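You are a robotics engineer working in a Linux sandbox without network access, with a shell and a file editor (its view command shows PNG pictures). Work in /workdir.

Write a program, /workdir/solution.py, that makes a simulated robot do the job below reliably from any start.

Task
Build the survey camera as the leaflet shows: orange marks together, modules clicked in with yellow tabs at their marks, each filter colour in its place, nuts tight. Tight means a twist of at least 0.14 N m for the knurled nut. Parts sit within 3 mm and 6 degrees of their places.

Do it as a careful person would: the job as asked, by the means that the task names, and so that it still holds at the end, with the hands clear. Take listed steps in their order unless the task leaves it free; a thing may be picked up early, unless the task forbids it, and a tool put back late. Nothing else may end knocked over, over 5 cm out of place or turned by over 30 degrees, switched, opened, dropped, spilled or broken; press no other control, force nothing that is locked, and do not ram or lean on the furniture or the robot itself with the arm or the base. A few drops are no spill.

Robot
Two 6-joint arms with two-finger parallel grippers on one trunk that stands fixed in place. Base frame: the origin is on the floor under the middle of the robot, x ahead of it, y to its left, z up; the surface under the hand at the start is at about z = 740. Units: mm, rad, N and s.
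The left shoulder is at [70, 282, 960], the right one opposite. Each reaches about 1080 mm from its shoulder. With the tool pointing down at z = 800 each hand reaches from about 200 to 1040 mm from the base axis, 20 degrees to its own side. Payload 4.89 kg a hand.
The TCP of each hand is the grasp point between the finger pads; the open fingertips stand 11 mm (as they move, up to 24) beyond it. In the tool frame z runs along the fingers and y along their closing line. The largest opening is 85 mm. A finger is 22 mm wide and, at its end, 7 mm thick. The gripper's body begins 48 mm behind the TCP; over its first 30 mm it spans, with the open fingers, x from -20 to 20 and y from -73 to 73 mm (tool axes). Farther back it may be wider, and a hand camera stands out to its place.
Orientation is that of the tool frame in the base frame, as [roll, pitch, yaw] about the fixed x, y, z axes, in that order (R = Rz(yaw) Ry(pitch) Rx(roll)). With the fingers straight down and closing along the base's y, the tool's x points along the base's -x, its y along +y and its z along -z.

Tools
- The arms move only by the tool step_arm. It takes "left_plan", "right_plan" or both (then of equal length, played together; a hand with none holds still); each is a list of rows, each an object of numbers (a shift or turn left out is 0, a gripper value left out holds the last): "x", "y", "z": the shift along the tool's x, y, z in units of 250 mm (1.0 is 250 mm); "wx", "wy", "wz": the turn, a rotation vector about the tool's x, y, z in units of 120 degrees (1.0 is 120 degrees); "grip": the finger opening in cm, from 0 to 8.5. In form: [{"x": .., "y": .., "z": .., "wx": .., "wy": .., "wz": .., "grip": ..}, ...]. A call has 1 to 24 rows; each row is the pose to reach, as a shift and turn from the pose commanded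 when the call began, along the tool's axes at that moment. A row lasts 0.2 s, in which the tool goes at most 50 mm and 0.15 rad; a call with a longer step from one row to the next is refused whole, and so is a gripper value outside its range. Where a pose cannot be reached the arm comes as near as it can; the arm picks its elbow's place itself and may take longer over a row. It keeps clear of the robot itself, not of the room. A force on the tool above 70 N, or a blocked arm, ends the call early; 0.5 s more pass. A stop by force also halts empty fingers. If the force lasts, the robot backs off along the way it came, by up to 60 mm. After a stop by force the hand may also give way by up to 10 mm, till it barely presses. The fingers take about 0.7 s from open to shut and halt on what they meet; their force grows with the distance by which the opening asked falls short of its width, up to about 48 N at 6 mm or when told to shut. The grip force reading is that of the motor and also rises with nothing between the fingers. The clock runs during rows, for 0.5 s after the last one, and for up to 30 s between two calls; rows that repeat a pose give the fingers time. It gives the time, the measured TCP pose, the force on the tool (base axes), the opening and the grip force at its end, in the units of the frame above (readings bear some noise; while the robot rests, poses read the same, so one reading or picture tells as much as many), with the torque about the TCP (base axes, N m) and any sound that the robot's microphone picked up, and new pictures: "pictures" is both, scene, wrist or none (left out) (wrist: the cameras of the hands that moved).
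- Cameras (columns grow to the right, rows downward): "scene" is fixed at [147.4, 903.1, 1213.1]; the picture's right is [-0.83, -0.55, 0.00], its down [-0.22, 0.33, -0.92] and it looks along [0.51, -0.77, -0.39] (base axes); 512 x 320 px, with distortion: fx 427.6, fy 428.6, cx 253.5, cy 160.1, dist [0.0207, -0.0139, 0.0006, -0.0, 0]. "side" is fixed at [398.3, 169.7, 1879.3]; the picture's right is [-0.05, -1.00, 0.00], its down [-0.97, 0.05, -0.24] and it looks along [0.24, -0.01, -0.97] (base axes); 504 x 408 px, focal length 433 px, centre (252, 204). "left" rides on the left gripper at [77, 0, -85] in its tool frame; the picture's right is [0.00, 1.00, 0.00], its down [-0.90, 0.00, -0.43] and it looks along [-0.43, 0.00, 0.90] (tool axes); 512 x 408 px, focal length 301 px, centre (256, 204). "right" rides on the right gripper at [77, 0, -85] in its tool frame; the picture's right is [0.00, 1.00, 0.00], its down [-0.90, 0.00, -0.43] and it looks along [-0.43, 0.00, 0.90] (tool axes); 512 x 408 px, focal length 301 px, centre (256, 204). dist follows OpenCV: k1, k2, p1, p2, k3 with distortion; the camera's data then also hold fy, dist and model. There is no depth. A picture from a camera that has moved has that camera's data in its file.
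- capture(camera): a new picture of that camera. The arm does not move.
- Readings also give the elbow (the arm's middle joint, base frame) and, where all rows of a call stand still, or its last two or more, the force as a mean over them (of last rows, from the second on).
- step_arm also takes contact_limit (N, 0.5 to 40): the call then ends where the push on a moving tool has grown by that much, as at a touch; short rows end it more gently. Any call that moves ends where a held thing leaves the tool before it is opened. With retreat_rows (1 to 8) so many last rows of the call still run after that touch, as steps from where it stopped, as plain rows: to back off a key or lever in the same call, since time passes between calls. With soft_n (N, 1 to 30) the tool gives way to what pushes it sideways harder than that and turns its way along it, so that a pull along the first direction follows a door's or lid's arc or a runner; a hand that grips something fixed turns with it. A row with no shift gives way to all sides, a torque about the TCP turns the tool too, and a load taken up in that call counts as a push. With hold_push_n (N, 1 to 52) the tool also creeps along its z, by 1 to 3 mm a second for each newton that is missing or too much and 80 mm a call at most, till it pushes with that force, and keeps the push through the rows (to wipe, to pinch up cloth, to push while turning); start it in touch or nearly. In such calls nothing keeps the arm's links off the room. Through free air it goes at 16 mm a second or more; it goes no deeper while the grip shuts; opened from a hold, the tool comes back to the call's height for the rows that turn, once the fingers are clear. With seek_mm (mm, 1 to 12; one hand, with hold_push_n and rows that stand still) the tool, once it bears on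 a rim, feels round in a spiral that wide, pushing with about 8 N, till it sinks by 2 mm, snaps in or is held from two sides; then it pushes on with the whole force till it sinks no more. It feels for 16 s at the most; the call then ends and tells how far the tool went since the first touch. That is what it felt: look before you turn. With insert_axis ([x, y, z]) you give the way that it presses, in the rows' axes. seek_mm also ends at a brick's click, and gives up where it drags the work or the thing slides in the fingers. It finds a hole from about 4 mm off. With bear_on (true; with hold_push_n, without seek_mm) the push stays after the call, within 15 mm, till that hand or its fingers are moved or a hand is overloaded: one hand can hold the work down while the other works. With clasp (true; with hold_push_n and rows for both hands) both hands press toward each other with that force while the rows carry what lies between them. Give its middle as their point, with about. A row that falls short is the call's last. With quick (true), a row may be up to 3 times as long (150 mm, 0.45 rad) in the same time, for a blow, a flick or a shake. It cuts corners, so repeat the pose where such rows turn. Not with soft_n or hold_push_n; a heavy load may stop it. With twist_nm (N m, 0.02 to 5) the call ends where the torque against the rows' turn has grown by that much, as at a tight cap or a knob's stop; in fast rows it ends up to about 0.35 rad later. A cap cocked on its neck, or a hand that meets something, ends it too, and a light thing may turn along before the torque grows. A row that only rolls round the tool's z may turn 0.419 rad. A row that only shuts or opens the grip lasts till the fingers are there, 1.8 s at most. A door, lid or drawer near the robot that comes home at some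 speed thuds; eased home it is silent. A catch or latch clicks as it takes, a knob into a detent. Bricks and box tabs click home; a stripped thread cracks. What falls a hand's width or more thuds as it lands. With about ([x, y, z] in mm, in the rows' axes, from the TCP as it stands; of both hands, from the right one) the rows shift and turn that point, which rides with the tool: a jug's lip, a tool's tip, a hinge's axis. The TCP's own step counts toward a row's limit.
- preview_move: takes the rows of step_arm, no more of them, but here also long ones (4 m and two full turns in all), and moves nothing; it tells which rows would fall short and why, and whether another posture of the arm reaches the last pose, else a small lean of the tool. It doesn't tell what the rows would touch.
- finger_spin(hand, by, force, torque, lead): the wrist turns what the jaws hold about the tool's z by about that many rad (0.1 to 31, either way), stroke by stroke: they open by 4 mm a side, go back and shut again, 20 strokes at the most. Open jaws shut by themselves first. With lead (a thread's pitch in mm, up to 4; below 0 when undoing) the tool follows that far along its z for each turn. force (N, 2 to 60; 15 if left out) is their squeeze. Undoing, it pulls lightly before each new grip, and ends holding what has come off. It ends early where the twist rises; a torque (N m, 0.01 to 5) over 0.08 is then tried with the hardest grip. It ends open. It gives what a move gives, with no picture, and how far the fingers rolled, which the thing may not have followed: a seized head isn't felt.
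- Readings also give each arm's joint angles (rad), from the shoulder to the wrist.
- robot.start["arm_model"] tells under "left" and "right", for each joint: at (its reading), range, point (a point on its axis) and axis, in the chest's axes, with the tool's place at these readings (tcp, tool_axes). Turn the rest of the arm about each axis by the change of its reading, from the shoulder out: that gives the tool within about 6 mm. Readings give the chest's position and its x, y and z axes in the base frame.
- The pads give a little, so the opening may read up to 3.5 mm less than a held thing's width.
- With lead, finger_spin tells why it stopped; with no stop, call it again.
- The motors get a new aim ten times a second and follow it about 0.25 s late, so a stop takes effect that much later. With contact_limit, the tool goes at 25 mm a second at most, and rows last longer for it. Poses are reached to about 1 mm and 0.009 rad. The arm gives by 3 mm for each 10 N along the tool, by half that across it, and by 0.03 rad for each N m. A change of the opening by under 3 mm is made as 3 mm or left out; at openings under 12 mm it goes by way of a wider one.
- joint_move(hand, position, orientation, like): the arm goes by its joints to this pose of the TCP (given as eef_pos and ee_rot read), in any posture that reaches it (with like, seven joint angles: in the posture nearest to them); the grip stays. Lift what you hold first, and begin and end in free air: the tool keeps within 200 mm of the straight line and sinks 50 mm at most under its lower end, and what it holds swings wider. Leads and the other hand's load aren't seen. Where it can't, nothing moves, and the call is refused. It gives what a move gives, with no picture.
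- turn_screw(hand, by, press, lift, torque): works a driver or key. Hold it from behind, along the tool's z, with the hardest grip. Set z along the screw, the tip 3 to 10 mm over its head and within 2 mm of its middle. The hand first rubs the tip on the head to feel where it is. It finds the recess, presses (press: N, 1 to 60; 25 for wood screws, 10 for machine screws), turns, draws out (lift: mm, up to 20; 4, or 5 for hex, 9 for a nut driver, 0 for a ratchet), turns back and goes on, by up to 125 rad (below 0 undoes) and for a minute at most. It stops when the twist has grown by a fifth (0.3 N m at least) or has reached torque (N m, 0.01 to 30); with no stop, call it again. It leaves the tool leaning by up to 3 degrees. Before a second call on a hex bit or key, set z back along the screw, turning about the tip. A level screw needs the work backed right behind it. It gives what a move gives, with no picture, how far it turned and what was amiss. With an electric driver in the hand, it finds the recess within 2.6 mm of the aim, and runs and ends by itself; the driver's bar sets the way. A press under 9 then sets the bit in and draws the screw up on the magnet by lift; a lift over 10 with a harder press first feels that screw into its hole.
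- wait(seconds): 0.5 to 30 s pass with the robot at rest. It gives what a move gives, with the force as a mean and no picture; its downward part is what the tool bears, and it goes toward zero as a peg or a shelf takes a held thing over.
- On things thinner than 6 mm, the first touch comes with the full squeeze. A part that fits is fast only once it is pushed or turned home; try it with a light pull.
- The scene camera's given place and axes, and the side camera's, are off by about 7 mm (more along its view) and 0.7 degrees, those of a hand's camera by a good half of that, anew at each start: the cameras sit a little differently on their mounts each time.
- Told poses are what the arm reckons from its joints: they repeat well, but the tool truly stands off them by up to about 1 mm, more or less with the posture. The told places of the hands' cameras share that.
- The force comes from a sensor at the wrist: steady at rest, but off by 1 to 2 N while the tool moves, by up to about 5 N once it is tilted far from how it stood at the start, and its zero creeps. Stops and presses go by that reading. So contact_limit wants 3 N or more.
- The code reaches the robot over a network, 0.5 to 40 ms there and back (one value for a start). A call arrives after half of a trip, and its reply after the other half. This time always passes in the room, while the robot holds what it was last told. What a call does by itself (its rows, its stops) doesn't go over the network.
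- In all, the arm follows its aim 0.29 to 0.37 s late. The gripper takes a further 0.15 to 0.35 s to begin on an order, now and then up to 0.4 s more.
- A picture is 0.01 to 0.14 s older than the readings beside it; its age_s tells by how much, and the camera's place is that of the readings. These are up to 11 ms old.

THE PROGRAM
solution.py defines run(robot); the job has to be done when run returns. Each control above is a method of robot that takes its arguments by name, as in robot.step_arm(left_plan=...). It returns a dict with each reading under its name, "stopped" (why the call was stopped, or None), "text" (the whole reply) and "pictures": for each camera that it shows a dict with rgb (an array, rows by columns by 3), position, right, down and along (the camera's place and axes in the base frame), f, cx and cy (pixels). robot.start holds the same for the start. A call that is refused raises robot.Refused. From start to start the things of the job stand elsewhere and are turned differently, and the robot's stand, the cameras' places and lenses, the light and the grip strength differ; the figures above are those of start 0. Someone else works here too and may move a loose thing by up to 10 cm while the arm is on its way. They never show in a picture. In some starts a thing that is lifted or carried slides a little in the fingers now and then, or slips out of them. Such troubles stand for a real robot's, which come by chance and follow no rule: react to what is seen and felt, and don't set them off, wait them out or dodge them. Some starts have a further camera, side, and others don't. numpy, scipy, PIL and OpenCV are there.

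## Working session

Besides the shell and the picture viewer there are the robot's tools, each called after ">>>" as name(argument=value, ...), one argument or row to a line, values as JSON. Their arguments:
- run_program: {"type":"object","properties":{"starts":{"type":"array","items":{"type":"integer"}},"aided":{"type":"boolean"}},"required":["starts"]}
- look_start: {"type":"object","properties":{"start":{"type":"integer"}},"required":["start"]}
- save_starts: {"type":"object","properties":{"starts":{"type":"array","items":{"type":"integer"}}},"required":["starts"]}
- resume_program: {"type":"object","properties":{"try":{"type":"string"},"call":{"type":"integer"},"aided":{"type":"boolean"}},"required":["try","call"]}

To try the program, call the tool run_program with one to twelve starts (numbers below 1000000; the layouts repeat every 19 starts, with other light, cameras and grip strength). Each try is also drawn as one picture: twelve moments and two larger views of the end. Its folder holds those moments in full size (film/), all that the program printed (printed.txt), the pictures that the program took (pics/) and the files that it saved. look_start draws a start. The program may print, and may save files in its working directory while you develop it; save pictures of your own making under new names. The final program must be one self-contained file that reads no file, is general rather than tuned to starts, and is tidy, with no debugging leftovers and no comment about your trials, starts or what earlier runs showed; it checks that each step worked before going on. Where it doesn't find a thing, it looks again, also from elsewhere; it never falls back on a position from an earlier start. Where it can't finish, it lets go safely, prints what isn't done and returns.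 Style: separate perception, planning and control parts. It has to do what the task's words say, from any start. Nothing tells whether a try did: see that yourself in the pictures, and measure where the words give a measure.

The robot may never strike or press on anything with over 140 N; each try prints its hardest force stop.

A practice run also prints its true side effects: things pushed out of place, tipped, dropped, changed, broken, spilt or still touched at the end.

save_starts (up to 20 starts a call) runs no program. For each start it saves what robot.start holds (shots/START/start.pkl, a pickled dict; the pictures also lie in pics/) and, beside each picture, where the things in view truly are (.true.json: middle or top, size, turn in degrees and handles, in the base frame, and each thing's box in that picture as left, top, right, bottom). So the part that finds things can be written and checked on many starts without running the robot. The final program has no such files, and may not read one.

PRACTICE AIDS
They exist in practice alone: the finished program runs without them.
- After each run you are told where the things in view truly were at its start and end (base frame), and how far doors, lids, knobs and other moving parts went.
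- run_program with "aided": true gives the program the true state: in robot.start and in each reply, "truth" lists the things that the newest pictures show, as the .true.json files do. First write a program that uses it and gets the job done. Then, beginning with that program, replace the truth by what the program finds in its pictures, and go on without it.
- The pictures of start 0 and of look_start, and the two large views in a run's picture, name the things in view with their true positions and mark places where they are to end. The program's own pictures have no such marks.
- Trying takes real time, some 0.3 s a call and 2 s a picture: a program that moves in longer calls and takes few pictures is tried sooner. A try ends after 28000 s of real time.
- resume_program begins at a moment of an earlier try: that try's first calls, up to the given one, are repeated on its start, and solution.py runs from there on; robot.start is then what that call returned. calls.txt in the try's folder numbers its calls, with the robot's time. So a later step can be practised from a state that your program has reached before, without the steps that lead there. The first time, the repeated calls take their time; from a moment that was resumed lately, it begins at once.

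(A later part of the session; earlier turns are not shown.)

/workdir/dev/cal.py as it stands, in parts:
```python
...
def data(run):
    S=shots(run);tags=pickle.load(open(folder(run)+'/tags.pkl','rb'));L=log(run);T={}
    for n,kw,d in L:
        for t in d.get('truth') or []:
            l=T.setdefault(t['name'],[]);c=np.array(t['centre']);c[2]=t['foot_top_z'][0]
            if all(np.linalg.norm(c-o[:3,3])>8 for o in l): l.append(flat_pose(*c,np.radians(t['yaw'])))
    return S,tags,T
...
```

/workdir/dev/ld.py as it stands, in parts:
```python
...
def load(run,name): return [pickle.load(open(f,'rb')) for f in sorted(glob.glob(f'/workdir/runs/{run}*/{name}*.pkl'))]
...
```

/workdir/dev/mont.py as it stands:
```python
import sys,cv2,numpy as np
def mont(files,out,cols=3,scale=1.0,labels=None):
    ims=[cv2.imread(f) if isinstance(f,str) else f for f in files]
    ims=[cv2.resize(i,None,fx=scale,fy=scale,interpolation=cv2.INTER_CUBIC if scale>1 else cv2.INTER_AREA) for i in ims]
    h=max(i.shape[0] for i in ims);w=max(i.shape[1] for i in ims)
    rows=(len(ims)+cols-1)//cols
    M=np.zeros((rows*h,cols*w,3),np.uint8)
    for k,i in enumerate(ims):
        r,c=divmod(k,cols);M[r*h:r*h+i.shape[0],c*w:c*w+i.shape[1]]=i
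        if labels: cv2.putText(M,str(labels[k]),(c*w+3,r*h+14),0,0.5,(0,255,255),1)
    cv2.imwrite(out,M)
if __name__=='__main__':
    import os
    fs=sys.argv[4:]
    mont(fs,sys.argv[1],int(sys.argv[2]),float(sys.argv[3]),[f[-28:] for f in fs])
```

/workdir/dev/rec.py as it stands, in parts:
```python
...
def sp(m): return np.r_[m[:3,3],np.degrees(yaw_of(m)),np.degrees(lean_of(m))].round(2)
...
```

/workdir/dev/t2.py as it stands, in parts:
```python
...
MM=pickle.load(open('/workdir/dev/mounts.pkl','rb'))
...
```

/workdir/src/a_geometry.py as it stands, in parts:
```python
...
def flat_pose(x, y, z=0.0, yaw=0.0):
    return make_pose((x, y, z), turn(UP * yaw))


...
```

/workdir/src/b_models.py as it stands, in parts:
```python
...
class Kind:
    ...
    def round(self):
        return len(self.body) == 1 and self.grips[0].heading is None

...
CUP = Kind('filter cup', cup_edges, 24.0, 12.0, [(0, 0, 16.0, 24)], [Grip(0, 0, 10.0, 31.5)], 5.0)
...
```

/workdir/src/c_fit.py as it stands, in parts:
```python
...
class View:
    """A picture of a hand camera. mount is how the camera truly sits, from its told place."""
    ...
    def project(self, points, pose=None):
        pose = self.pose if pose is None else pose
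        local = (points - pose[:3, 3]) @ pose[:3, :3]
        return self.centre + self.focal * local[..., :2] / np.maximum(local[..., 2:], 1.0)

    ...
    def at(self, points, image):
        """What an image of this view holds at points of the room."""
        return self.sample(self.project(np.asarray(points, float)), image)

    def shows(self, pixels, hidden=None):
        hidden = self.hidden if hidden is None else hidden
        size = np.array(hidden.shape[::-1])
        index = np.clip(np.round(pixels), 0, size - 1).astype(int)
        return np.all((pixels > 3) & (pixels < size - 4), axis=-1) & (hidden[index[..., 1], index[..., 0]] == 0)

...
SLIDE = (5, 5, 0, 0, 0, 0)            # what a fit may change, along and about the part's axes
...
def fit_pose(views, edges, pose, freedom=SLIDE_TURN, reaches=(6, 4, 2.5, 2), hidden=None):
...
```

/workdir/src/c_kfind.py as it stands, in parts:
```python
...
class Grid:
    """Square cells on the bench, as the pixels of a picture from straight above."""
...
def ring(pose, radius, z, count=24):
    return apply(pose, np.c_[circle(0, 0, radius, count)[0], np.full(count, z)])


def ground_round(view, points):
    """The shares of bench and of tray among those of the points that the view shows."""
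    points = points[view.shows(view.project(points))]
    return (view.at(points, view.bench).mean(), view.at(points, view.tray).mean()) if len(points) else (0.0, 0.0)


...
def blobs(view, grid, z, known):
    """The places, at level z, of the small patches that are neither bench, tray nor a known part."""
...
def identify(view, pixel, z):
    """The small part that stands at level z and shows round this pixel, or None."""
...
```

```bash
cd /workdir; cat src/c_scene.py src/d_plan.py src/f_control.py; cat dev/mk.sh dev/rec.py
```

```text
# ======================================================================================
# Perception: what is known of the bench and of everything on it
# ======================================================================================

STATION = 680.0    # the kit lies within this distance of the chassis


def agreed(sightings):
    """One part for each place that several sightings give, the surest first."""
    groups = []
    for part in sorted(sightings, key=lambda part: -part.score):
        group = next((g for g in groups if g[0].name == part.name and apart(g[0].pose, part.pose) < 15), None)
        groups.append([part]) if group is None else group.append(part)
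    parts = []
    for group in sorted(groups, key=lambda g: -sum(part.score ** 4 for part in g)):
        marked = max(group, key=lambda part: part.mark * part.score)
        pose = flat_pose(*group[0].pose[:3, 3], yaw_of(marked.pose))
        if all(apart(pose, other.pose) > 15 for other in parts):
            parts.append(replace(marked, pose=pose, score=sum(part.score ** 4 for part in group)))
    return parts


class Scene:
    """The assembly, the loose parts, the trays and the free bench."""

    def __init__(self):
        self.bench_z = BENCH_Z
        self.done = []
        self.assembly = None
        self.loose = []
        self.grid = Grid((350, -900), (1200, 900), 2.0)
        self.trays = []
        self.bench_room = self.tray_room = np.zeros(self.grid.shape, np.float32)
        self.fixtures = np.empty((0, 4))

    def wanted(self, kind):
        return sum(step.kind is kind for step in LEAFLET if step not in self.done)

    def long_parts(self):
        return [part for part in [self.assembly] + self.loose if part and part.kind.mark]

    def tick_off(self, step):
        self.done.append(step)
        self.assembly = replace(self.assembly, kind=assembly_kind(self.done))

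    def obstacles(self, without=()):
        """Everything that stands on the bench, as discs (x, y, radius, top)."""
        rows = [self.fixtures]
        for part in [self.assembly] + self.loose:
            if part not in without:
                body = np.array(part.kind.body, float)
                tops = apply(part.pose, body[:, [0, 1, 3]])
                rows.append(np.c_[tops[:, :2], body[:, 2], tops[:, 2]])
        return np.vstack(rows)

    def _search(self, views, kind):
        known = [part for part in self.long_parts() if part.kind.name == kind.name]
        sightings = [fit_long_part(view, kind, part.pose) for view in views for part in known]
        if not any(sightings):
            sightings = [find_long_part(view, kind, view.eye[:2] + (150, 0), np.array([220, 300]), self.bench_z)
                         for view in views]
        return agreed(filter(None, sightings))[:1]

    def read_long_parts(self, views):
        """Finds chassis, board and cover in views from high up. Tells whether the chassis showed."""
        chassis = self._search(views, assembly_kind(self.done))
        self.loose = [part for kind in (BOARD, COVER) if self.wanted(kind) for part in self._search(views, kind)]
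        self.assembly = chassis[0] if chassis else self.assembly
        return bool(chassis)

    def read_all(self, views):
        """Builds the scene anew from views from high up. Tells whether the chassis showed."""
        if not self.read_long_parts(views):
            return False
        self.loose += agreed(part for view in views for part in find_small_parts(
            view, view.eye[:2] + (150, 0), np.array([300, 450]), self.bench_z, self.long_parts()))
        self._map_ground(views)
        self.loose = [part for part in self.loose if self.belongs(part)]
        return True

    def belongs(self, part):
        """Whether a part is of this kit, and not of the next station."""
        cell = self.grid.cell(part.place)
        on_tray = part.pose[2, 3] > self.bench_z + TRAY_FLOOR / 2
        return apart(part.pose, self.assembly.pose) < STATION and (self.tray_room if on_tray else self.bench_room)[cell] > 0

    def update(self, view, centre, span):
        """Takes in what a near view shows of the small parts round the centre."""
        for part in find_small_parts(view, centre, span, self.bench_z, self.long_parts()):
            if self.belongs(part):
                old = [other for other in self.loose if not other.kind.mark and apart(other.pose, part.pose) < 12]
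                if old and old[0].kind is MODULE is part.kind and part.mark < min(0.05, old[0].mark):
                    continue
                self.loose = [other for other in self.loose if other not in old] + [part]
                yield part
        self.loose = [part for part in self.loose if part.kind.mark or not is_gone(view, part)]

    def _footprint(self, part, margin):
        mask = np.zeros(self.grid.shape, np.uint8)
        outline = np.column_stack(self.grid.cell(hull_of(part.kind, part.pose, 0.0, margin))[::-1])
        return cv2.fillConvexPoly(mask, cv2.convexHull(outline.astype(np.int32)), 1) > 0

    def _map_ground(self, views):
        bench, tray = np.zeros((2,) + self.grid.shape, bool)
        for view in views:
            (low, low_seen), (high, high_seen) = (self.grid.pixels(view, self.bench_z + z) for z in (0, TRAY_RIM))
            bench |= low_seen & (view.sample(low, view.bench) > 0.5)
            tray |= low_seen & high_seen & (view.sample(low, view.tray) * view.sample(high, view.tray) > 0.5)
        for part in [self.assembly] + self.loose:
            if part.pose[2, 3] < self.bench_z + TRAY_FLOOR / 2:
                bench |= self._footprint(part, 5.0)
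                tray &= ~self._footprint(part, 3.0)
        own, any_tray, rims = self._map_trays(tray)
        bench = ndimage.binary_closing(bench | any_tray, iterations=6)
        self.bench_room, self.tray_room = (ndimage.distance_transform_edt(mask) * self.grid.step
                                           for mask in (bench & ~any_tray, own))
        self.fixtures = np.vstack(rims + [self._backdrop(bench)])

    def _map_trays(self, tray):
        """The masks of this station's trays and of all trays, and the rims as discs."""
        own, every = np.zeros((2,) + self.grid.shape, np.uint8)
        rims = []
        labels, count = ndimage.label(ndimage.binary_closing(ndimage.binary_opening(tray), iterations=3))
        for label in np.flatnonzero(np.bincount(labels.ravel())[1:] * self.grid.step ** 2 > 8000) + 1:
            box = centre, size, degrees = cv2.minAreaRect(np.argwhere(labels == label).astype(np.float32))
            corners = np.round(cv2.boxPoints(box)[:, ::-1]).astype(np.int32)
            cv2.fillConvexPoly(every, corners, 1)
            pose = flat_pose(*self.grid.place(centre), 0, np.radians(degrees))
            if abs(pose[1, 3] - self.assembly.pose[1, 3]) < STATION - 200:
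                cv2.fillConvexPoly(own, corners, 1)
                outline = rectangle(*np.array(size) * self.grid.step - 9, spacing=5.0)[0]
                places = apply(pose, np.c_[outline, np.zeros(len(outline))])[:, :2]
                rims.append(np.array(discs(places, 5.0, self.bench_z + TRAY_RIM)))
        return own > 0, every > 0, rims

    def _backdrop(self, ground):
        """What hides the bench behind the chassis (the leaflet), taken to lean back steeply."""
        depth = ndimage.distance_transform_edt(~ground) * self.grid.step
        cells = np.argwhere((depth > 4) & (depth < 100) & (np.indices(depth.shape) % 6 == 0).all(axis=0))
        places = self.grid.place(cells)
        offset = places - self.assembly.place
        rows = np.c_[places, np.full(len(cells), 7.0), self.bench_z + 5 + 1.9 * depth[tuple(cells.T)]]
        return rows[(offset[:, 0] > 50) & (np.abs(offset[:, 1]) < 400)]


def is_gone(view, part):
    """Whether the view shows bare ground where a small part stood."""
    points = ring(part.pose, 4.0, part.kind.face, 12)
    return bool(view.shows(view.project(points)).all()) and sum(ground_round(view, points)) > 0.9 and (
        part.kind is not CUP or sum(ground_round(view, ring(part.pose, 4.0, part.kind.height, 12))) > 0.9)

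# ======================================================================================
# Planning: what the arms reach, and the ways there
# ======================================================================================

SHOULDER = np.array([60.0, 420.0, 960.0])    # of the left arm, on its upright axis
WRIST_OFFSET = 133.0                         # from the plane of the arm's links, toward the other arm
STRETCH_LIMIT = 806.0                        # from shoulder to wrist; the arm is straight at 817
WRIST_RANGE = np.radians(165)


def blend(a, b, share):
    return make_pose(a[:3, 3] + share * (b[:3, 3] - a[:3, 3]), a[:3, :3] @ turn(share * rotvec_between(a, b)))


def straight(a, b, step=45.0):
    """The poses from a (left out) to b."""
    count = max(1, np.linalg.norm(b[:3, 3] - a[:3, 3]) / step, np.linalg.norm(rotvec_between(a, b)) / 0.125)
    count = int(np.ceil(count))
    return [blend(a, b, (k + 1) / count) for k in range(count)]


def wrist_of(side, tool):
    """Where the tool's axis meets the wrist, from the shoulder."""
    return apply(tool, (0, 0, -242.0)) - SHOULDER * (1, side, 1)


def azimuth(side, tool):
    """The direction of the arm's links; at this heading the wrist is in the middle of its range."""
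    x, y, _ = wrist_of(side, tool)
    return np.arctan2(y, x) + side * np.arcsin(WRIST_OFFSET / max(np.hypot(x, y), 200))


def stretch(side, tool):
    """How far the arm has to span from shoulder to wrist for this tool pose."""
    across = np.r_[direction(azimuth(side, tool) + np.pi / 2), 0]
    wrist, last_link = wrist_of(side, tool), np.cross(tool[:3, 2], across)
    return float(np.linalg.norm(wrist - (wrist @ across) * across - 100 * last_link / np.linalg.norm(last_link)))


def wrist_turn(side, tool):
    return wrap(heading_of(tool) - azimuth(side, tool))


def sweep(side, a, b, step=45.0):
    """The poses from a (left out) to b, turning the way that the wrist allows."""
    start, end = (azimuth(side, tool) + wrist_turn(side, tool) for tool in (a, b))
    a_plain, b_plain = (make_pose(tool[:3, 3], turn(-UP * heading) @ tool[:3, :3])
                        for tool, heading in ((a, start), (b, end)))
    spin = abs(end - start) + np.linalg.norm(rotvec_between(a_plain, b_plain))
    count = int(np.ceil(max(1, np.linalg.norm(b[:3, 3] - a[:3, 3]) / step, spin / 0.125)))
    poses = []
    for share in np.arange(1, count + 1) / count:
        plain = blend(a_plain, b_plain, share)
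        poses.append(make_pose(plain[:3, 3], turn(UP * (start + share * (end - start))) @ plain[:3, :3]))
    return poses


def viewpoint(side, point, distance, heading=0.0, tilt=0.0, aside=0.0):
    """A tool pose from which the camera sees the point, aside mm off the picture's middle.
    The tool leans as far as it takes to reach."""
    x, y, _ = point - SHOULDER * (1, side, 1)
    axis = np.array([y, -x, 0]) / np.hypot(x, y)
    for lean in np.radians(np.arange(0, 41, 4)):
        tool = make_pose(rotation=turn(axis * lean)) @ tool_pose((0, 0, 0), heading, tilt)
        tool = shifted(tool, point - apply(tool @ CAMERA_ON_TOOL, (aside, 0, distance)))
        if stretch(side, tool) < STRETCH_LIMIT - 10:
            break
    return tool

# ======================================================================================
# Control: one arm with its gripper and camera
# ======================================================================================


class Hand:
    """Moves one tool through poses of the base frame. aim is the pose last commanded."""

    def __init__(self, robot, name):
        self.robot, self.name = robot, name
        self.side = 1 if name == 'left' else -1
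        self.reply = robot.start
        self.aim = self.pose
        self.mount = np.eye(4)

    def reading(self, key):
        return self.reply[f'{self.name}_{key}']

    @property
    def pose(self):
        return make_pose(self.reading('eef_pos'), Rotation.from_euler('xyz', self.reading('ee_rot')).as_matrix())

    @property
    def gap(self):
        return float(self.reading('finger_gap'))

    @property
    def force(self):
        return np.array(self.reply.get(f'{self.name}_mean force', self.reading('force')), float)

    def look(self):
        return View(self.robot.capture(camera=self.name)['pictures'][self.name], self.gap, self.mount)

    def _rows(self, poses, gap):
        rows = []
        for pose in poses:
            shift = apply(inverse(self.aim), pose[:3, 3]) / 250
            spin = rotvec_between(self.aim, pose) / np.radians(120)
            rows.append(dict(zip(('x', 'y', 'z', 'wx', 'wy', 'wz'), map(float, (*shift, *spin)))))
            if gap is not None:
                rows[-1]['grip'] = float(np.clip(gap, 0, 85)) / 10
        return rows

    def follow(self, poses, gap=None, **options):
        """Plays one row for each pose. Tells why the arm stopped early, or None."""
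        for first in range(0, len(poses), 24):
            batch = poses[first:first + 24]
            self.reply = self.robot.step_arm(**{self.name + '_plan': self._rows(batch, gap)}, **options)
            if self.reply['stopped'] or 'hold_push_n' in options or 'soft_n' in options:
                self.aim = self.pose
            else:
                self.aim = batch[-1]
            if self.reply['stopped']:
                return self.reply['stopped']
        return None

    def glide(self, target, step=45.0, gap=None, rest=0, **options):
        return self.follow(straight(self.aim, target, step) + [target] * rest, gap, **options)

    def set_gap(self, gap):
        return self.follow([self.aim], gap)

    def align(self, target, tolerance=0.3, tries=4):
        """Corrects the aim till the tool truly stands at target."""
        for _ in range(tries):
            miss = target[:3, 3] - self.pose[:3, 3]
            spin = rotvec_between(self.pose, target)
            if np.linalg.norm(miss[:2]) < tolerance and abs(miss[2]) < 0.8 and np.linalg.norm(spin) < 0.008:
                break
            self.follow([shifted(self.aim, 0.7 * miss) @ make_pose(rotation=turn(0.5 * spin))] * 2)
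        self.aim = blend(self.aim, self.pose, 0.7)
#!/bin/bash
# usage: mk.sh extra-files...
cd /workdir; cat src/[a-y]_*.py dev/rec.py "$@" > solution.py; python3 -m py_compile solution.py

# ---- development recorder (never part of the final file) ----
import pickle as _pickle, traceback as _tb
class _Rec:
    def __init__(s,robot):
        s._r=robot;s.start=robot.start;s.Refused=robot.Refused;s.n=0
        s._f=open('log.pkl','wb');s._save('start',{},robot.start)
    def _save(s,name,kw,d):
        e=dict(d)
        if e.get('pictures'): e['pictures']={k:{**p,'rgb':cv2.imencode('.png',np.ascontiguousarray(p['rgb']))[1]} for k,p in e['pictures'].items()}
        _pickle.dump((name,kw,e),s._f);s._f.flush()
    def __getattr__(s,name):
        f=getattr(s._r,name)
        def call(**kw):
            try: d=f(**kw)
            except s.Refused as x:
                s._save(name,kw,{'refused':str(x)});raise
            s.n+=1;s._save(name,kw,d);return d
        return call
def sp(m): return np.r_[m[:3,3],np.degrees(yaw_of(m)),np.degrees(lean_of(m))].round(2)
def show(m): return np.r_[m[:3,3],Rotation.from_matrix(m[:3,:3]).as_rotvec()*1000].round(2)
np.set_printoptions(suppress=True,linewidth=200)
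```

```bash
cd /workdir; cat dev/mech.py dev/m1.py dev/m2.py dev/m3.py dev/c1.py
```

```text
MOUNT={'left':nudge(np.array([1.6,-2.4,-6.5,-.002,.009,-.012])),'right':nudge(np.array([1.8,.8,4.2,-.0017,-.0007,.007]))}
def tail(h):
    t=h.reply['text'];keep=[l for l in t.split('\n') if not l.startswith(('left_','right_','chest','clock','truth','left joints','right joints'))]
    return f"#{h.robot.n} pos {h.pose[:3,3]} F {h.force} M {h.reading('moment')} gap {h.gap} | "+' '.join(keep)[:420]
def travel(h,t,z=850,gap=None):
    top=max(z,min(h.aim[2,3],t[2,3]));a=raised(h.aim,max(0,top-h.aim[2,3]));b=raised(t,max(0,top-t[2,3]))
    P=(straight(h.aim,a) if a[2,3]>h.aim[2,3]+.1 else [])+sweep(h.side,a,b)+(straight(b,t) if b[2,3]>t[2,3]+.1 else [])+[t]
    s=h.follow(P,gap)
    if s: print('TRAVEL STOP',tail(h))
def best_heading(h,pos,heads):
    return min(heads,key=lambda a:abs(wrist_turn(h.side,tool_pose(pos,a))))
def locate(h,kind,pose,dist=200,heading=0,edges=None,gap=None):
    travel(h,viewpoint(h.side,pose[:3,3],dist,heading),gap=gap);v=h.look()
    f=fit_pose([v],edges or kind.edges,pose,SLIDE if kind.round else SLIDE_TURN,(10,6,4,2.5,2));print(kind.name,sp(f.pose),round(f.score,2),f.count);return f.pose
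def grip_pose(part,g,flip=0):
    return part@tool_pose((g.x,g.y,g.tips+tip_reach(g.width)),g.heading+flip)
def pick(h,kind,pose,g,flip):
    t=grip_pose(pose,g,flip);travel(h,raised(t,30),gap=g.width+2*g.room);h.align(raised(t,30));h.glide(t,8,rest=1);h.set_gap(0);print('picked',tail(h))
    held=inverse(h.pose)@pose;held[1,3]=(inverse(t)@pose)[1,3]
    h.glide(raised(h.aim,70),15);return held
def inhand(h,kind,held):
    v=h.look();f=fit_pose([v],kind.edges,v.tool@held,SLIDE if kind.round else SLIDE_TURN);g=fit_pose([v],kind.edges,v.tool@held,FREE)
    print('inhand',sp(inverse(v.tool@held)@f.pose),round(f.score,2),f.count,'free',sp(inverse(v.tool@held)@g.pose),round(g.score,2));return v
def run(robot):
    robot=_Rec(robot);L=Hand(robot,'left');R=Hand(robot,'right');L.mount=MOUNT['left'];R.mount=MOUNT['right']
    travel(R,tool_pose((450,-480,1000),0))
    C=locate(L,CHASSIS,flat_pose(784,125,741.2,np.radians(170)),260)
    g=CHASSIS.grips[1];t=grip_pose(C,g,np.pi);travel(L,raised(t,60),gap=16);L.glide(t,10,rest=1);L.set_gap(0);print(tail(L))
    L.glide(shifted(L.aim,(-25,-55,0)),8,rest=1);L.set_gap(16);L.glide(raised(L.aim,80))
    C=locate(L,CHASSIS,shifted(C,(-25,-55,0)),240,gap=85)
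    B=locate(L,BOARD,flat_pose(816,364,749.2,np.radians(75)),220)
    held=pick(L,BOARD,B,BOARD.grips[0],0);inhand(L,BOARD,held)
    t=raised(C,BOARD_SEAT)@inverse(held);print('wrist',np.degrees(wrist_turn(1,t)),t[:3,3])
    travel(L,raised(t,50),870);inhand(L,BOARD,held)
    L.glide(raised(t,14),10,rest=1);L.align(raised(t,14));print('hover',tail(L));L.look()
    L.glide(raised(t,-3),2,contact_limit=4);print('touch',tail(L),(L.pose@held)[2,3]-C[2,3]);L.look()
    L.follow([L.aim]*3,hold_push_n=10);print('push',tail(L),(L.pose@held)[2,3]-C[2,3])
    L.set_gap(20);L.glide(raised(L.aim,80))
    B=locate(L,BOARD,raised(C,BOARD_SEAT),220,gap=85);print('rel',sp(inverse(C)@B))
    M=locate(L,MODULE,flat_pose(703,335,749.2,np.radians(-105)),170)
    held=pick(L,MODULE,M,MODULE.grips[0],0);inhand(L,MODULE,held)
    t=B@flat_pose(*SOCKETS[0],MODULE_SEAT)@inverse(held);print('wrist',np.degrees(wrist_turn(1,t)),t[:3,3])
    travel(L,raised(t,40),870);inhand(L,MODULE,held)
    L.glide(raised(t,8),10,rest=1);L.align(raised(t,8));print('hover',tail(L))
    L.glide(raised(t,-3),2,contact_limit=4);print('touch',tail(L),(L.pose@held)[2,3]-B[2,3]);L.look()
    for n in (8,15,25,35):
        L.follow([L.aim]*3,hold_push_n=n);print('push',n,tail(L),(L.pose@held)[2,3]-B[2,3])
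    L.set_gap(26);print(tail(L));L.glide(raised(L.aim,60));L.look()
    M=locate(L,MODULE,B@flat_pose(*SOCKETS[0],MODULE_SEAT),170,gap=85);print('rel',sp(inverse(B)@M))
def run(robot):
    robot=_Rec(robot);L=Hand(robot,'left');R=Hand(robot,'right');L.mount=MOUNT['left'];R.mount=MOUNT['right']
    travel(L,tool_pose((450,480,1000),0))
    K=locate(R,CUP,flat_pose(803,-76,748.5),170)
    B=locate(R,BOARD,flat_pose(759,73,748.5,np.radians(170.7)),220)
    K=flat_pose(*K[:3,3],0)
    held=pick(R,CUP,K,CUP.grips[0],0);inhand(R,CUP,held)
    t=B@flat_pose(*SOCKETS[0],CUP_SEAT,np.pi)@inverse(held);print('wrist',np.degrees(wrist_turn(-1,t)),t[:3,3])
    travel(R,raised(t,45),870);inhand(R,CUP,held)
    R.glide(raised(t,20),10,rest=1);R.align(raised(t,20));print('hover',tail(R))
    R.glide(raised(t,-8),2,contact_limit=4);print('touch',tail(R),(R.pose@held)[2,3]-B[2,3]);R.look()
    for n in (8,15,25):
        R.follow([R.aim]*3,hold_push_n=n);print('push',n,tail(R),(R.pose@held)[2,3]-B[2,3])
    R.set_gap(38);print(tail(R));R.glide(raised(R.aim,60));R.look()
    C=locate(R,CHASSIS,raised(B,-8),240,edges=chassis_rim_edges,gap=85)
    V=locate(R,COVER,flat_pose(770,-214,748.5,np.radians(-10)),240)
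    held=pick(R,COVER,V,COVER.grips[0],0);inhand(R,COVER,held)
    t=raised(C,COVER_SEAT)@inverse(held);print('wrist',np.degrees(wrist_turn(-1,t)),t[:3,3])
    travel(R,raised(t,50),870);inhand(R,COVER,held)
    R.glide(raised(t,38),10,rest=1);R.align(raised(t,38));print('hover',tail(R));R.look()
    R.glide(raised(t,16),4,contact_limit=5,rest=1);print('mid',tail(R),(R.pose@held)[2,3]-C[2,3]);R.look()
    R.glide(raised(t,-4),2,contact_limit=4);print('touch',tail(R),(R.pose@held)[2,3]-C[2,3]);R.look()
    R.follow([R.aim]*3,hold_push_n=10);print('push',tail(R),(R.pose@held)[2,3]-C[2,3])
    R.set_gap(26);R.glide(raised(R.aim,70))
    V=locate(R,COVER,raised(C,COVER_SEAT),240,gap=85);print('rel',sp(inverse(C)@V))
    travel(R,tool_pose((450,-480,1000),0))
    N=locate(L,NUT,flat_pose(604,179,741.2),150)
    V=locate(L,COVER,raised(V,.7),220)
    held=pick(L,NUT,N,NUT.grips[0],0);inhand(L,NUT,held)
    t=V@flat_pose(*STUDS[1],25,np.pi)@inverse(held);print('wrist',np.degrees(wrist_turn(1,t)),t[:3,3])
    travel(L,raised(t,40),870);inhand(L,NUT,held)
    L.glide(raised(t,13),10,rest=1);L.align(raised(t,13));print('hover',tail(L));L.look()
    L.glide(raised(t,-2),2,contact_limit=4);print('touch',tail(L),(L.pose@held)[2,3]-V[2,3]);L.look()
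    L.follow([L.aim]*3,hold_push_n=6);print('push',tail(L),(L.pose@held)[2,3]-V[2,3])
    for k in range(2):
        L.reply=robot.finger_spin(hand='left',by=20,force=15,torque=0.2,lead=0.8);print('spin',tail(L),(L.pose@held)[2,3]-V[2,3]);L.aim=L.pose;L.look()
    L.glide(raised(L.aim,70));L.look()
def run(robot):
    robot=_Rec(robot);L=Hand(robot,'left');R=Hand(robot,'right');L.mount=MOUNT['left'];R.mount=MOUNT['right']
    V=flat_pose(758.26,73.44,753.2,np.radians(170.14))
    def cov():
        f=fit_pose([L.look()],cover_edges,V,SLIDE_TURN,(20,12,6,3,2));return sp(f.pose),round(f.score,2)
    print(cov())
    L.reply=robot.finger_spin(hand='left',by=20,force=15,torque=0.07,lead=0.8);print('spin',tail(L),L.reply['clock']);L.aim=L.pose
    print(cov(),np.degrees(wrist_turn(1,L.pose)))
    L.set_gap(0);print(tail(L))
    L.follow([L.aim]*3,hold_push_n=20);print('push',tail(L))
    h0=heading_of(L.pose)
    for k in range(24):
        L.glide(L.aim@make_pose(rotation=turn((0,0,.04))),rest=1);print(round(wrap(heading_of(L.pose)-h0),3),tail(L),cov() if k%4==3 else '')
    L.set_gap(26);L.glide(raised(L.aim,70));L.look()
def run(robot):
    robot=_Rec(robot);H=[Hand(robot,'left'),Hand(robot,'right')];T={};tags=[]
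    def snap(h,tag):
        d=robot.capture(camera=h.name);tags.append((robot.n,tag))
        for t in d.get('truth') or []:
            L=T.setdefault(t['name'],[]);c=np.array(t['centre']);c[2]=t['foot_top_z'][0]
            if all(np.linalg.norm(c-o)>8 for o in L): L.append(c)
    park=lambda h: travel(h,tool_pose((450,480*h.side,1000),0))
    park(H[1])
    for h in H:
        for x,y in ((600,150),(780,150),(780,450),(600,450)):
            travel(h,tool_pose((x,y*h.side,1055),0));snap(h,'survey')
        park(h)
    for h,name in zip(H,('sensor board','camera cover')):
        p=T[name][0]+[0,0,2 if h.side>0 else 25]
        for hd,tl,a,dist in ((0,0,0,230),(55,0,-70,240),(35,28,40,240),(-35,28,-40,240),(-55,0,70,240)):
            travel(h,viewpoint(h.side,p,dist,np.radians(hd),np.radians(tl),a));snap(h,'cal')
        travel(h,viewpoint(h.side,T['camera chassis'][0],260));snap(h,'chassis')
        for n in (('sensor module','knurled nut') if h.side>0 else ('filter cup',)):
            for p in sorted(list(T.get(n,[]))[:7],key=lambda p:-p[1]):
                if stretch(h.side,tool_pose(p+[0,0,60],0))<880:
                    travel(h,viewpoint(h.side,p,180));snap(h,n)
        park(h)
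    _pickle.dump(tags,open('tags.pkl','wb'));print({k:len(v) for k,v in T.items()})
```

```bash
cd /workdir; cat dev/lib.py dev/sh.py dev/cal.py dev/t5.py; ls runs; ls shots; ls shots/0
```

```text
import glob,pickle,sys,os
for _f in sorted(glob.glob('/workdir/src/[a-y]_*.py')): exec(compile(open(_f).read(),_f,'exec'))
from mont import mont
from ld import load
def overlay(view,items,scale=3,hidden=None,crop=True,gamma=.7,pad=10):
    im=cv2.resize((255*(view.rgb[...,::-1]/255.)**gamma).astype('u1'),None,fx=scale,fy=scale,interpolation=cv2.INTER_CUBIC);A=[]
    h=view.hidden if hidden is None else hidden
    cs,_=cv2.findContours(cv2.resize(h,None,fx=scale,fy=scale,interpolation=cv2.INTER_NEAREST),cv2.RETR_LIST,cv2.CHAIN_APPROX_SIMPLE);cv2.drawContours(im,cs,-1,(255,128,0),1)
    for edges,pose in items:
        m=match_edges(view,edges,pose,2,hidden);ok=m.found&(abs(m.misfit(pose))<.8)
        for u,o in zip(view.project(apply(pose,m.points)),ok):
            cv2.circle(im,tuple(((u+.5)*scale).astype(int).tolist()),1,(0,255,0) if o else (0,0,255),-1);A.append(u)
    if crop and A:
        lo=np.maximum((np.min(A,0)-pad)*scale,0).astype(int);hi=((np.max(A,0)+pad)*scale).astype(int);im=im[lo[1]:hi[1],lo[0]:hi[0]]
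    return im
def show(m): return np.r_[m[:3,3],Rotation.from_matrix(m[:3,:3]).as_rotvec()*1000].round(2)
def sp(m): return np.r_[m[:3,3],np.degrees(yaw_of(m)),np.degrees(lean_of(m))].round(2)
np.set_printoptions(suppress=True,linewidth=200)
def folder(run):
    a,_,b=str(run).partition('_');return glob.glob(f'/workdir/runs/{int(a):03d}_start{b or "*"}')[0]
def log(run):
    f=open(folder(run)+'/log.pkl','rb');out=[]
    while True:
        try: n,kw,d=pickle.load(f)
        except EOFError: return out
        if d.get('pictures'): d['pictures']={k:{**p,'rgb':cv2.imdecode(p['rgb'],1)} for k,p in d['pictures'].items()}
        out.append((n,kw,d))
def shots(run):
    "call number -> (hand, picture, gap)"
    out={};gap={}
    for i,(n,kw,d) in enumerate(log(run)):
        for h in('left','right'):
            if h+'_finger_gap' in d: gap[h]=d[h+'_finger_gap']
        if n!='start':
            for k,p in (d.get('pictures') or {}).items(): out[i]=(k,p,gap.get(k))
    return out
def gam(p,g=.6): return (255*(p['rgb'][...,::-1]/255.)**g).astype('u1')
from lib import *
# sh.py run cols scale [calls...]  (env CROP=l,t,r,b)
S=shots(sys.argv[1]);ks=[int(k) for k in sys.argv[4:]] or list(S)
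c=[int(x) for x in os.environ.get('CROP','0,0,512,408').split(',')]
mont([gam(S[k][1],float(os.environ.get('G',.7)))[c[1]:c[3],c[0]:c[2]] for k in ks],'/workdir/v/a.png',int(sys.argv[2]),float(sys.argv[3]),ks);print(list(S))
from lib import *
import json
def data(run):
    S=shots(run);tags=pickle.load(open(folder(run)+'/tags.pkl','rb'));L=log(run);T={}
    for n,kw,d in L:
        for t in d.get('truth') or []:
            l=T.setdefault(t['name'],[]);c=np.array(t['centre']);c[2]=t['foot_top_z'][0]
            if all(np.linalg.norm(c-o[:3,3])>8 for o in l): l.append(flat_pose(*c,np.radians(t['yaw'])))
    return S,tags,T
if __name__=='__main__':
    M={}
    for s in range(20,26):
        S,tags,T=data(f'11_{s}');M[s]={}
        for h,k,n in(('left',BOARD,'sensor board'),('right',COVER,'camera cover')):
            V=[View(S[i][1],85,np.eye(4)) for i,t in tags if t=='cal' and S[i][0]==h]
            p=fit_pose(V[:1],k.edges,T[n][0],SLIDE_TURN,(14,9,6,4,2)).pose
            m,f=fit_mount(V,k.edges,p,np.eye(4));M[s][h]=m
            c=[View(S[i][1],85,m) for i,t in tags if t=='chassis' and S[i][0]==h]
            g=fit_pose(c,chassis_edges,raised(T['camera chassis'][0],f.pose[2,3]-748))
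            print(s,h,round(V[0].focal),show(m),sp(inverse(T[n][0])@f.pose),round(f.score,2),'chassis',sp(inverse(T['camera chassis'][0])@g.pose),round(g.score,2))
    pickle.dump(M,open('/workdir/dev/mounts.pkl','wb'))
from t2 import *
ims=[]
def scene_pic(sc):
    im=np.zeros(sc.grid.shape+(3,),'u1');im[sc.bench_room>0]=(120,80,50);im[sc.tray_room>0]=(70,70,150)
    for x,y,r,t in sc.obstacles():
        c=sc.grid.cell([x,y]);g=int(min(255,80+(t-740)*3));cv2.circle(im,(int(c[1]),int(c[0])),int(r/2),(g,g,g),-1)
    im=np.ascontiguousarray(im[::-1,::-1])
    for p in sc.loose:
        c=sc.grid.cell(p.place);cv2.putText(im,(p.colour[:2] or p.kind.name[:1])+'%.1f'%p.score,(im.shape[1]-int(c[1])+6,im.shape[0]-int(c[0])),0,.4,(0,255,0),1)
    return im
if __name__=='__main__':
  for s in range(20,26):
    S,tags,T=data(f'11_{s}');t0=time.process_time();V=[(S[i][0],View(S[i][1],85,np.eye(4))) for i,t in tags if t=='survey'];sc=Scene()
    sc.read_long_parts([v for h,v in V]);t1=time.process_time();print(s,[(p.name,sp(p.pose).round().tolist(),round(p.score,1),round(p.mark,2)) for p in sc.long_parts()])
    for h,k in(('left',BOARD),('right',COVER)):
        p=[p for p in sc.loose if p.kind is k][0];C=[View(S[i][1],85,np.eye(4)) for i,t in tags if t=='cal' and S[i][0]==h]
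        P=[find_long_part(v,k,p.place,25,740,LEVEL) for v in C];print('   ',[q and (round(q.score,2),round(q.mark,2)) for q in P],end=' ')
        m,f=fit_mount([v for v,q in zip(C,P) if q],k.edges,[q.pose for q in P if q],np.eye(4));print(show(m)-show(MM[s][h]),round(f.score,2))
        for hh,v in V:
            if hh==h: v.set_mount(m)
    t2=time.process_time();sc.bench_z=740.5;sc.read_all([v for h,v in V]);print('   ',round(t1-t0,1),round(t2-t1,1),round(time.process_time()-t2,1),[sum(p.kind is k for p in sc.loose) for k in(BOARD,COVER,MODULE,CUP,NUT)])
    ims.append(scene_pic(sc))
  mont(ims,'/workdir/v/a.png',2,.9)
002_start0
003_start8
004_start0
005_start0
006_start0
007_start0
008_start0
009_start0
010_start0
011_start20
011_start21
011_start22
011_start23
011_start24
011_start25
0
1
10
11
12
13
14
15
16
17
18
2
3
4
5
6
7
8
9
pics
start.pkl
```

View /workdir/start0/pics/000_side.png

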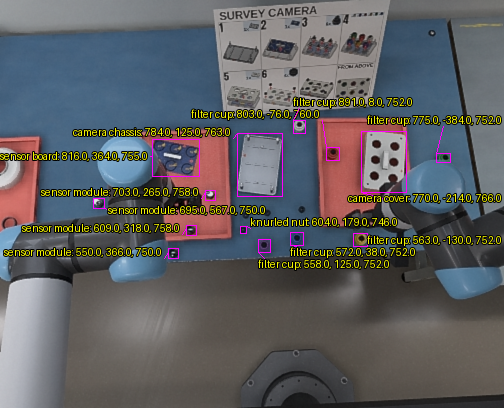

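View /workdir/start0/pics/000_scene.png

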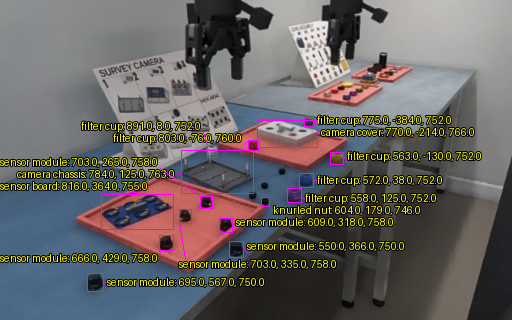

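```bash
cd /workdir; ls shots/0/pics; python3 - <<'E'
import json,glob
for s in range(19):
    T={}
    for f in glob.glob(f'shots/{s}/pics/*.true.json'):
        d=json.load(open(f))
        d=d if isinstance(d,list) else d.get('things',d)
        for t in d:
            c=tuple(round(x) for x in t['centre'][:2])
            T.setdefault(t['name'],{})[c]=round(t.get('yaw',0))
    print(s)
    for k in ('camera chassis','sensor board','camera cover'): print('  ',k,T.get(k),end='')
    print()
    for k in ('sensor module','filter cup','knurled nut'): print('  ',k,list(T.get(k,{})))
    if s==0: print(list(T))
E
```

```text
000_left.json
000_left.png
000_left.true.json
000_right.json
000_right.png
000_right.true.json
000_scene.json
000_scene.png
000_scene.true.json
000_side.json
000_side.png
000_side.true.json
0
   camera chassis {(784, 125): 170}   sensor board {(816, 364): 75}   camera cover {(770, -214): -10}
   sensor module [(666, 429), (703, 335), (703, 265), (695, 567), (550, 366), (609, 318)]
   filter cup [(572, 38), (775, -384), (563, -130), (803, -76), (558, 125), (891, 8)]
   knurled nut [(604, 179)]
['camera chassis', 'sensor board', 'filter cup', 'camera cover', 'sensor module', 'knurled nut']
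1
   camera chassis {(715, -116): 80}   sensor board {(763, 135): -94}   camera cover {(756, -375): -88}
   sensor module [(621, 305), (653, 135), (746, 39), (578, 185), (607, 136), (589, 34)]
   filter cup [(512, -335), (818, -123), (639, -460), (641, -580), (794, -537), (623, -355)]
   knurled nut [(599, -42)]
2
   camera chassis {(917, -22): 88}   sensor board {(916, 228): -93}   camera cover {(906, -275): -88}
   sensor module [(830, 316), (838, 232), (870, 131), (662, 266), (672, 179), (782, 151)]
   filter cup [(730, -17), (815, -332), (776, -431), (814, -260), (822, -15), (665, -254)]
   knurled nut [(645, 94)]
3
   camera chassis {(818, 17): -90}   sensor board {(841, 326): -165}   camera cover {(856, -225): -88}
   sensor module [(736, 332), (743, 236), (733, 104), (667, 357), (660, 316), (617, 183)]
   filter cup [(609, -376), (787, -395), (731, -241), (921, -8), (599, -110), (620, -34)]
   knurled nut [(716, -6)]
4
   camera chassis {(932, 6): 28}   sensor board {(929, 274): -105}   camera cover {(933, -243): -92}
   sensor module [(857, 411), (847, 331), (816, 250), (665, 437), (697, 373), (728, 253)]
   filter cup [(760, -139), (665, -124), (660, -237), (662, -373), (841, -164), (703, -53)]
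   knurled nut [(901, 131)]
5
   camera chassis {(896, -81): -168}   sensor board {(913, 135): -94}   camera cover {(938, -352): -86}
   sensor module [(836, 222), (827, 162), (800, 40), (815, 331), (750, 195), (647, 36)]
   filter cup [(673, -288), (757, -265), (666, -215), (855, -591), (802, -533), (833, -392)]
   knurled nut [(721, -71)]
6
   camera chassis {(811, 8): 175}   sensor board {(813, 246): -180}   camera cover {(806, -225): -88}
   sensor module [(708, 386), (699, 299), (705, 199), (618, 385), (604, 265), (739, 127)]
   filter cup [(552, -274), (637, -302), (665, -130), (751, -447), (568, -30), (641, -52)]
   knurled nut [(633, 140)]
7
   camera chassis {(877, -41): 180}   sensor board {(883, 274): -94}   camera cover {(856, -275): -88}
   sensor module [(803, 369), (804, 321), (806, 204), (751, 366), (714, 268), (797, 98)]
   filter cup [(580, -205), (810, -443), (763, -367), (686, -443), (720, 2), (702, -296)]
   knurled nut [(665, 29)]
8
   camera chassis {(953, -49): 97}   sensor board {(913, 185): -94}   camera cover {(906, -325): -88}
   sensor module [(746, 283), (788, 206), (820, 84), (706, 380), (647, 162), (709, 92)]
   filter cup [(767, -178), (834, -518), (854, -131), (749, -331), (777, -95), (666, -248)]
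   knurled nut [(705, -3)]
9
   camera chassis {(900, -70): -2}   sensor board {(913, 185): -94}   camera cover {(906, -325): -88}
   sensor module [(879, 351), (788, 171), (822, 111), (644, 256), (748, 235), (723, 84)]
   filter cup [(665, -211), (747, -398), (653, -281), (769, -517), (737, -329), (651, -397)]
   knurled nut [(731, -81)]
10
   camera chassis {(759, 93): -80}   sensor board {(773, 373): -95}   camera cover {(670, -207): 15}
   sensor module [(625, 444), (670, 391), (679, 347), (582, 461), (574, 369), (567, 311)]
   filter cup [(642, 127), (502, -182), (650, -1), (571, -89), (572, 19), (604, -356)]
   knurled nut [(605, 205)]
11
   camera chassis {(774, 27): -31}   sensor board {(825, 280): -91}   camera cover {(821, -212): -87}
   sensor module [(718, 368), (695, 298), (739, 205), (690, 448), (564, 273), (626, 170)]
   filter cup [(727, -155), (646, -370), (552, -280), (556, -209), (649, -226), (700, -279)]
   knurled nut [(618, 109)]
12
   camera chassis {(763, -55): 142}   sensor board {(806, 178): -87}   camera cover {(797, -351): -86}
   sensor module [(688, 260), (667, 201), (661, 149), (598, 289), (615, 214), (570, 47)]
   filter cup [(531, -116), (858, -183), (491, -55), (510, -216), (628, -99), (679, -303)]
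   knurled nut [(640, -41)]
13
   camera chassis {(895, -30): -38}   sensor board {(913, 194): -171}   camera cover {(906, -275): -88}
   sensor module [(774, 320), (776, 247), (803, 165), (752, 400), (664, 264), (649, 191)]
   filter cup [(791, -288), (805, -223), (680, -86), (797, -356), (651, -270), (915, -437)]
   knurled nut [(761, 46)]
14
   camera chassis {(938, 61): -175}   sensor board {(966, 251): 68}   camera cover {(910, -194): 13}
   sensor module [(864, 444), (837, 293), (823, 212), (788, 453), (695, 300), (760, 120)]
   filter cup [(705, -190), (705, -286), (741, 42), (817, -314), (921, -407), (722, -401)]
   knurled nut [(700, 92)]
15
   camera chassis {(724, -37): -90}   sensor board {(745, 219): -92}   camera cover {(756, -275): -88}
   sensor module [(637, 385), (656, 218), (699, 117), (536, 305), (637, 265), (554, 147)]
   filter cup [(514, -266), (632, -101), (825, 2), (613, -466), (584, -313), (641, -206)]
   knurled nut [(611, 50)]
16
   camera chassis {(858, -77): 110}   sensor board {(861, 142): -99}   camera cover {(856, -325): -88}
   sensor module [(753, 255), (753, 185), (677, -26), (660, 351), (614, 197), (598, 43)]
   filter cup [(601, -434), (728, -480), (677, -252), (730, -402), (720, -309), (736, -28)]
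   knurled nut [(594, -108)]
17
   camera chassis {(801, -29): -1}   sensor board {(910, 141): 88}   camera cover {(871, -303): -87}
   sensor module [(788, 383), (794, 206), (783, 158), (764, 252), (603, 202), (583, 43)]
   filter cup [(938, -123), (631, -316), (831, -142), (607, -221), (698, -330), (768, -505)]
   knurled nut [(634, -93)]
18
   camera chassis {(861, 87): 144}   sensor board {(880, 332): -92}   camera cover {(856, -175): -88}
   sensor module [(737, 532), (795, 331), (795, 233), (685, 375), (600, 303), (704, 257)]
   filter cup [(613, -64), (611, -172), (722, 115), (727, -248), (680, 12), (842, -355)]
   knurled nut [(660, 148)]
```

```bash
cd /workdir/dev; cat t2.py | head -40; cat > t6.py <<'E'
from t2 import *
S,tags,T=data('11_20')
V=[View(S[i][1],85,MM[20][S[i][0]]) for i,t in tags if t=='survey']
ims=[]
for v in V:
    u=v.project(np.array([641,-580,752.]))
    if v.shows(u):
        print(u.round(), [b.round() for b in blobs(v,Grid((600,-620),(680,-540),1.2),752,[])], ground_round(v,ring(flat_pose(641,-580,752),24,0)))
        p=identify(v,u,740.5);print(p and (p.name,sp(p.pose),p.score))
        f=fit_pose([v],CUP.edges,flat_pose(641,-580,740.5),SLIDE);print(sp(f.pose),f.score,np.median(v.at(np.vstack([ring(f.pose, 10.3, 24), ring(f.pose, 13.6, 18.3)]), v.tones),axis=0))
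        x,y=u.astype(int);sl=np.s_[max(0,y-30):y+30,max(0,x-30):x+30]
        ims+= [cv2.resize(i,None,fx=5,fy=5) for i in (v.rgb[sl][...,::-1].astype('u1'),(np.dstack([v.bench,v.bench*0,v.tray])[sl]*255).astype('u1'))]
mont(ims,'/workdir/v/a.png',4,1)
E
python3 t6.py
```

```text
from cal import *
import time
MM=pickle.load(open('/workdir/dev/mounts.pkl','rb'))
N={'camera chassis':CHASSIS,'sensor board':BOARD,'camera cover':COVER,'sensor module':MODULE,'filter cup':CUP,'knurled nut':NUT}
def draw(v,parts):
    im=gam({'rgb':v.rgb},.8).copy()
    for p in parts:
        u=v.project(p.pose[:3,3]+[0,0,p.kind.face]);cv2.putText(im,(p.colour[:2] or p.kind.name[:3])+'%d'%(p.score*99),(int(u[0])+8,int(u[1])),0,.4,(0,255,0),1)
        cv2.polylines(im,[cv2.convexHull(v.project(hull_of(p.kind,p.pose,p.kind.face)).astype('i4'))],1,(0,255,255),1)
    return im
if __name__=='__main__':
  ims=[]
  for s in map(int,sys.argv[1:]):
    S,tags,T=data(f'11_{s}');row={}
    for i,t in tags:
        if t!='survey': continue
        v=View(S[i][1],85,MM[s][S[i][0]]);t0=time.time();c=v.eye[:2]+[150,0]
        big=[p for p in (find_long_part(v,k,c,np.array([200,300]),740.5) for k in (CHASSIS,BOARD,COVER)) if p];t1=time.time()
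        sm=find_small_parts(v,c,np.array([300,450]),740.5,big);o=[]
        for p in big+sm:
            n=[n for n in N if N[n] is p.kind][0];q=min(T[n],key=lambda q:apart(q,p.pose));e=apart(q,p.pose)
            dy=np.degrees(wrap(yaw_of(p.pose)-yaw_of(q)))
            if p.kind.mark or (p.kind is not NUT and (e>3 or abs(q[2,3]-p.pose[2,3])>3)) or (p.kind is MODULE and abs(dy)>15): o.append(f'{p.name[:9]} s{p.score:.2f} m{p.mark:.2f} e{e:.0f} y{dy:.0f}')
        print(s,i,'%.1f %.1f'%(t1-t0,time.time()-t1),len(sm),' | '.join(o));ims.append(draw(v,big+sm))
  mont(ims[:12],'/workdir/v/a.png',4,.8)
[164. 158.] [array([ 646., -572.,  752.])] (np.float32(0.98689777), np.float32(0.0))
('red filter cup', array([ 640.21, -579.59,  740.5 ,    0.  ,    0.  ]), 0.8441558441558441)
[ 640.2  -579.59  740.5     0.      0.  ] 0.8311688311688312 [ 0.7695435  -0.00004902  0.02972706]
```

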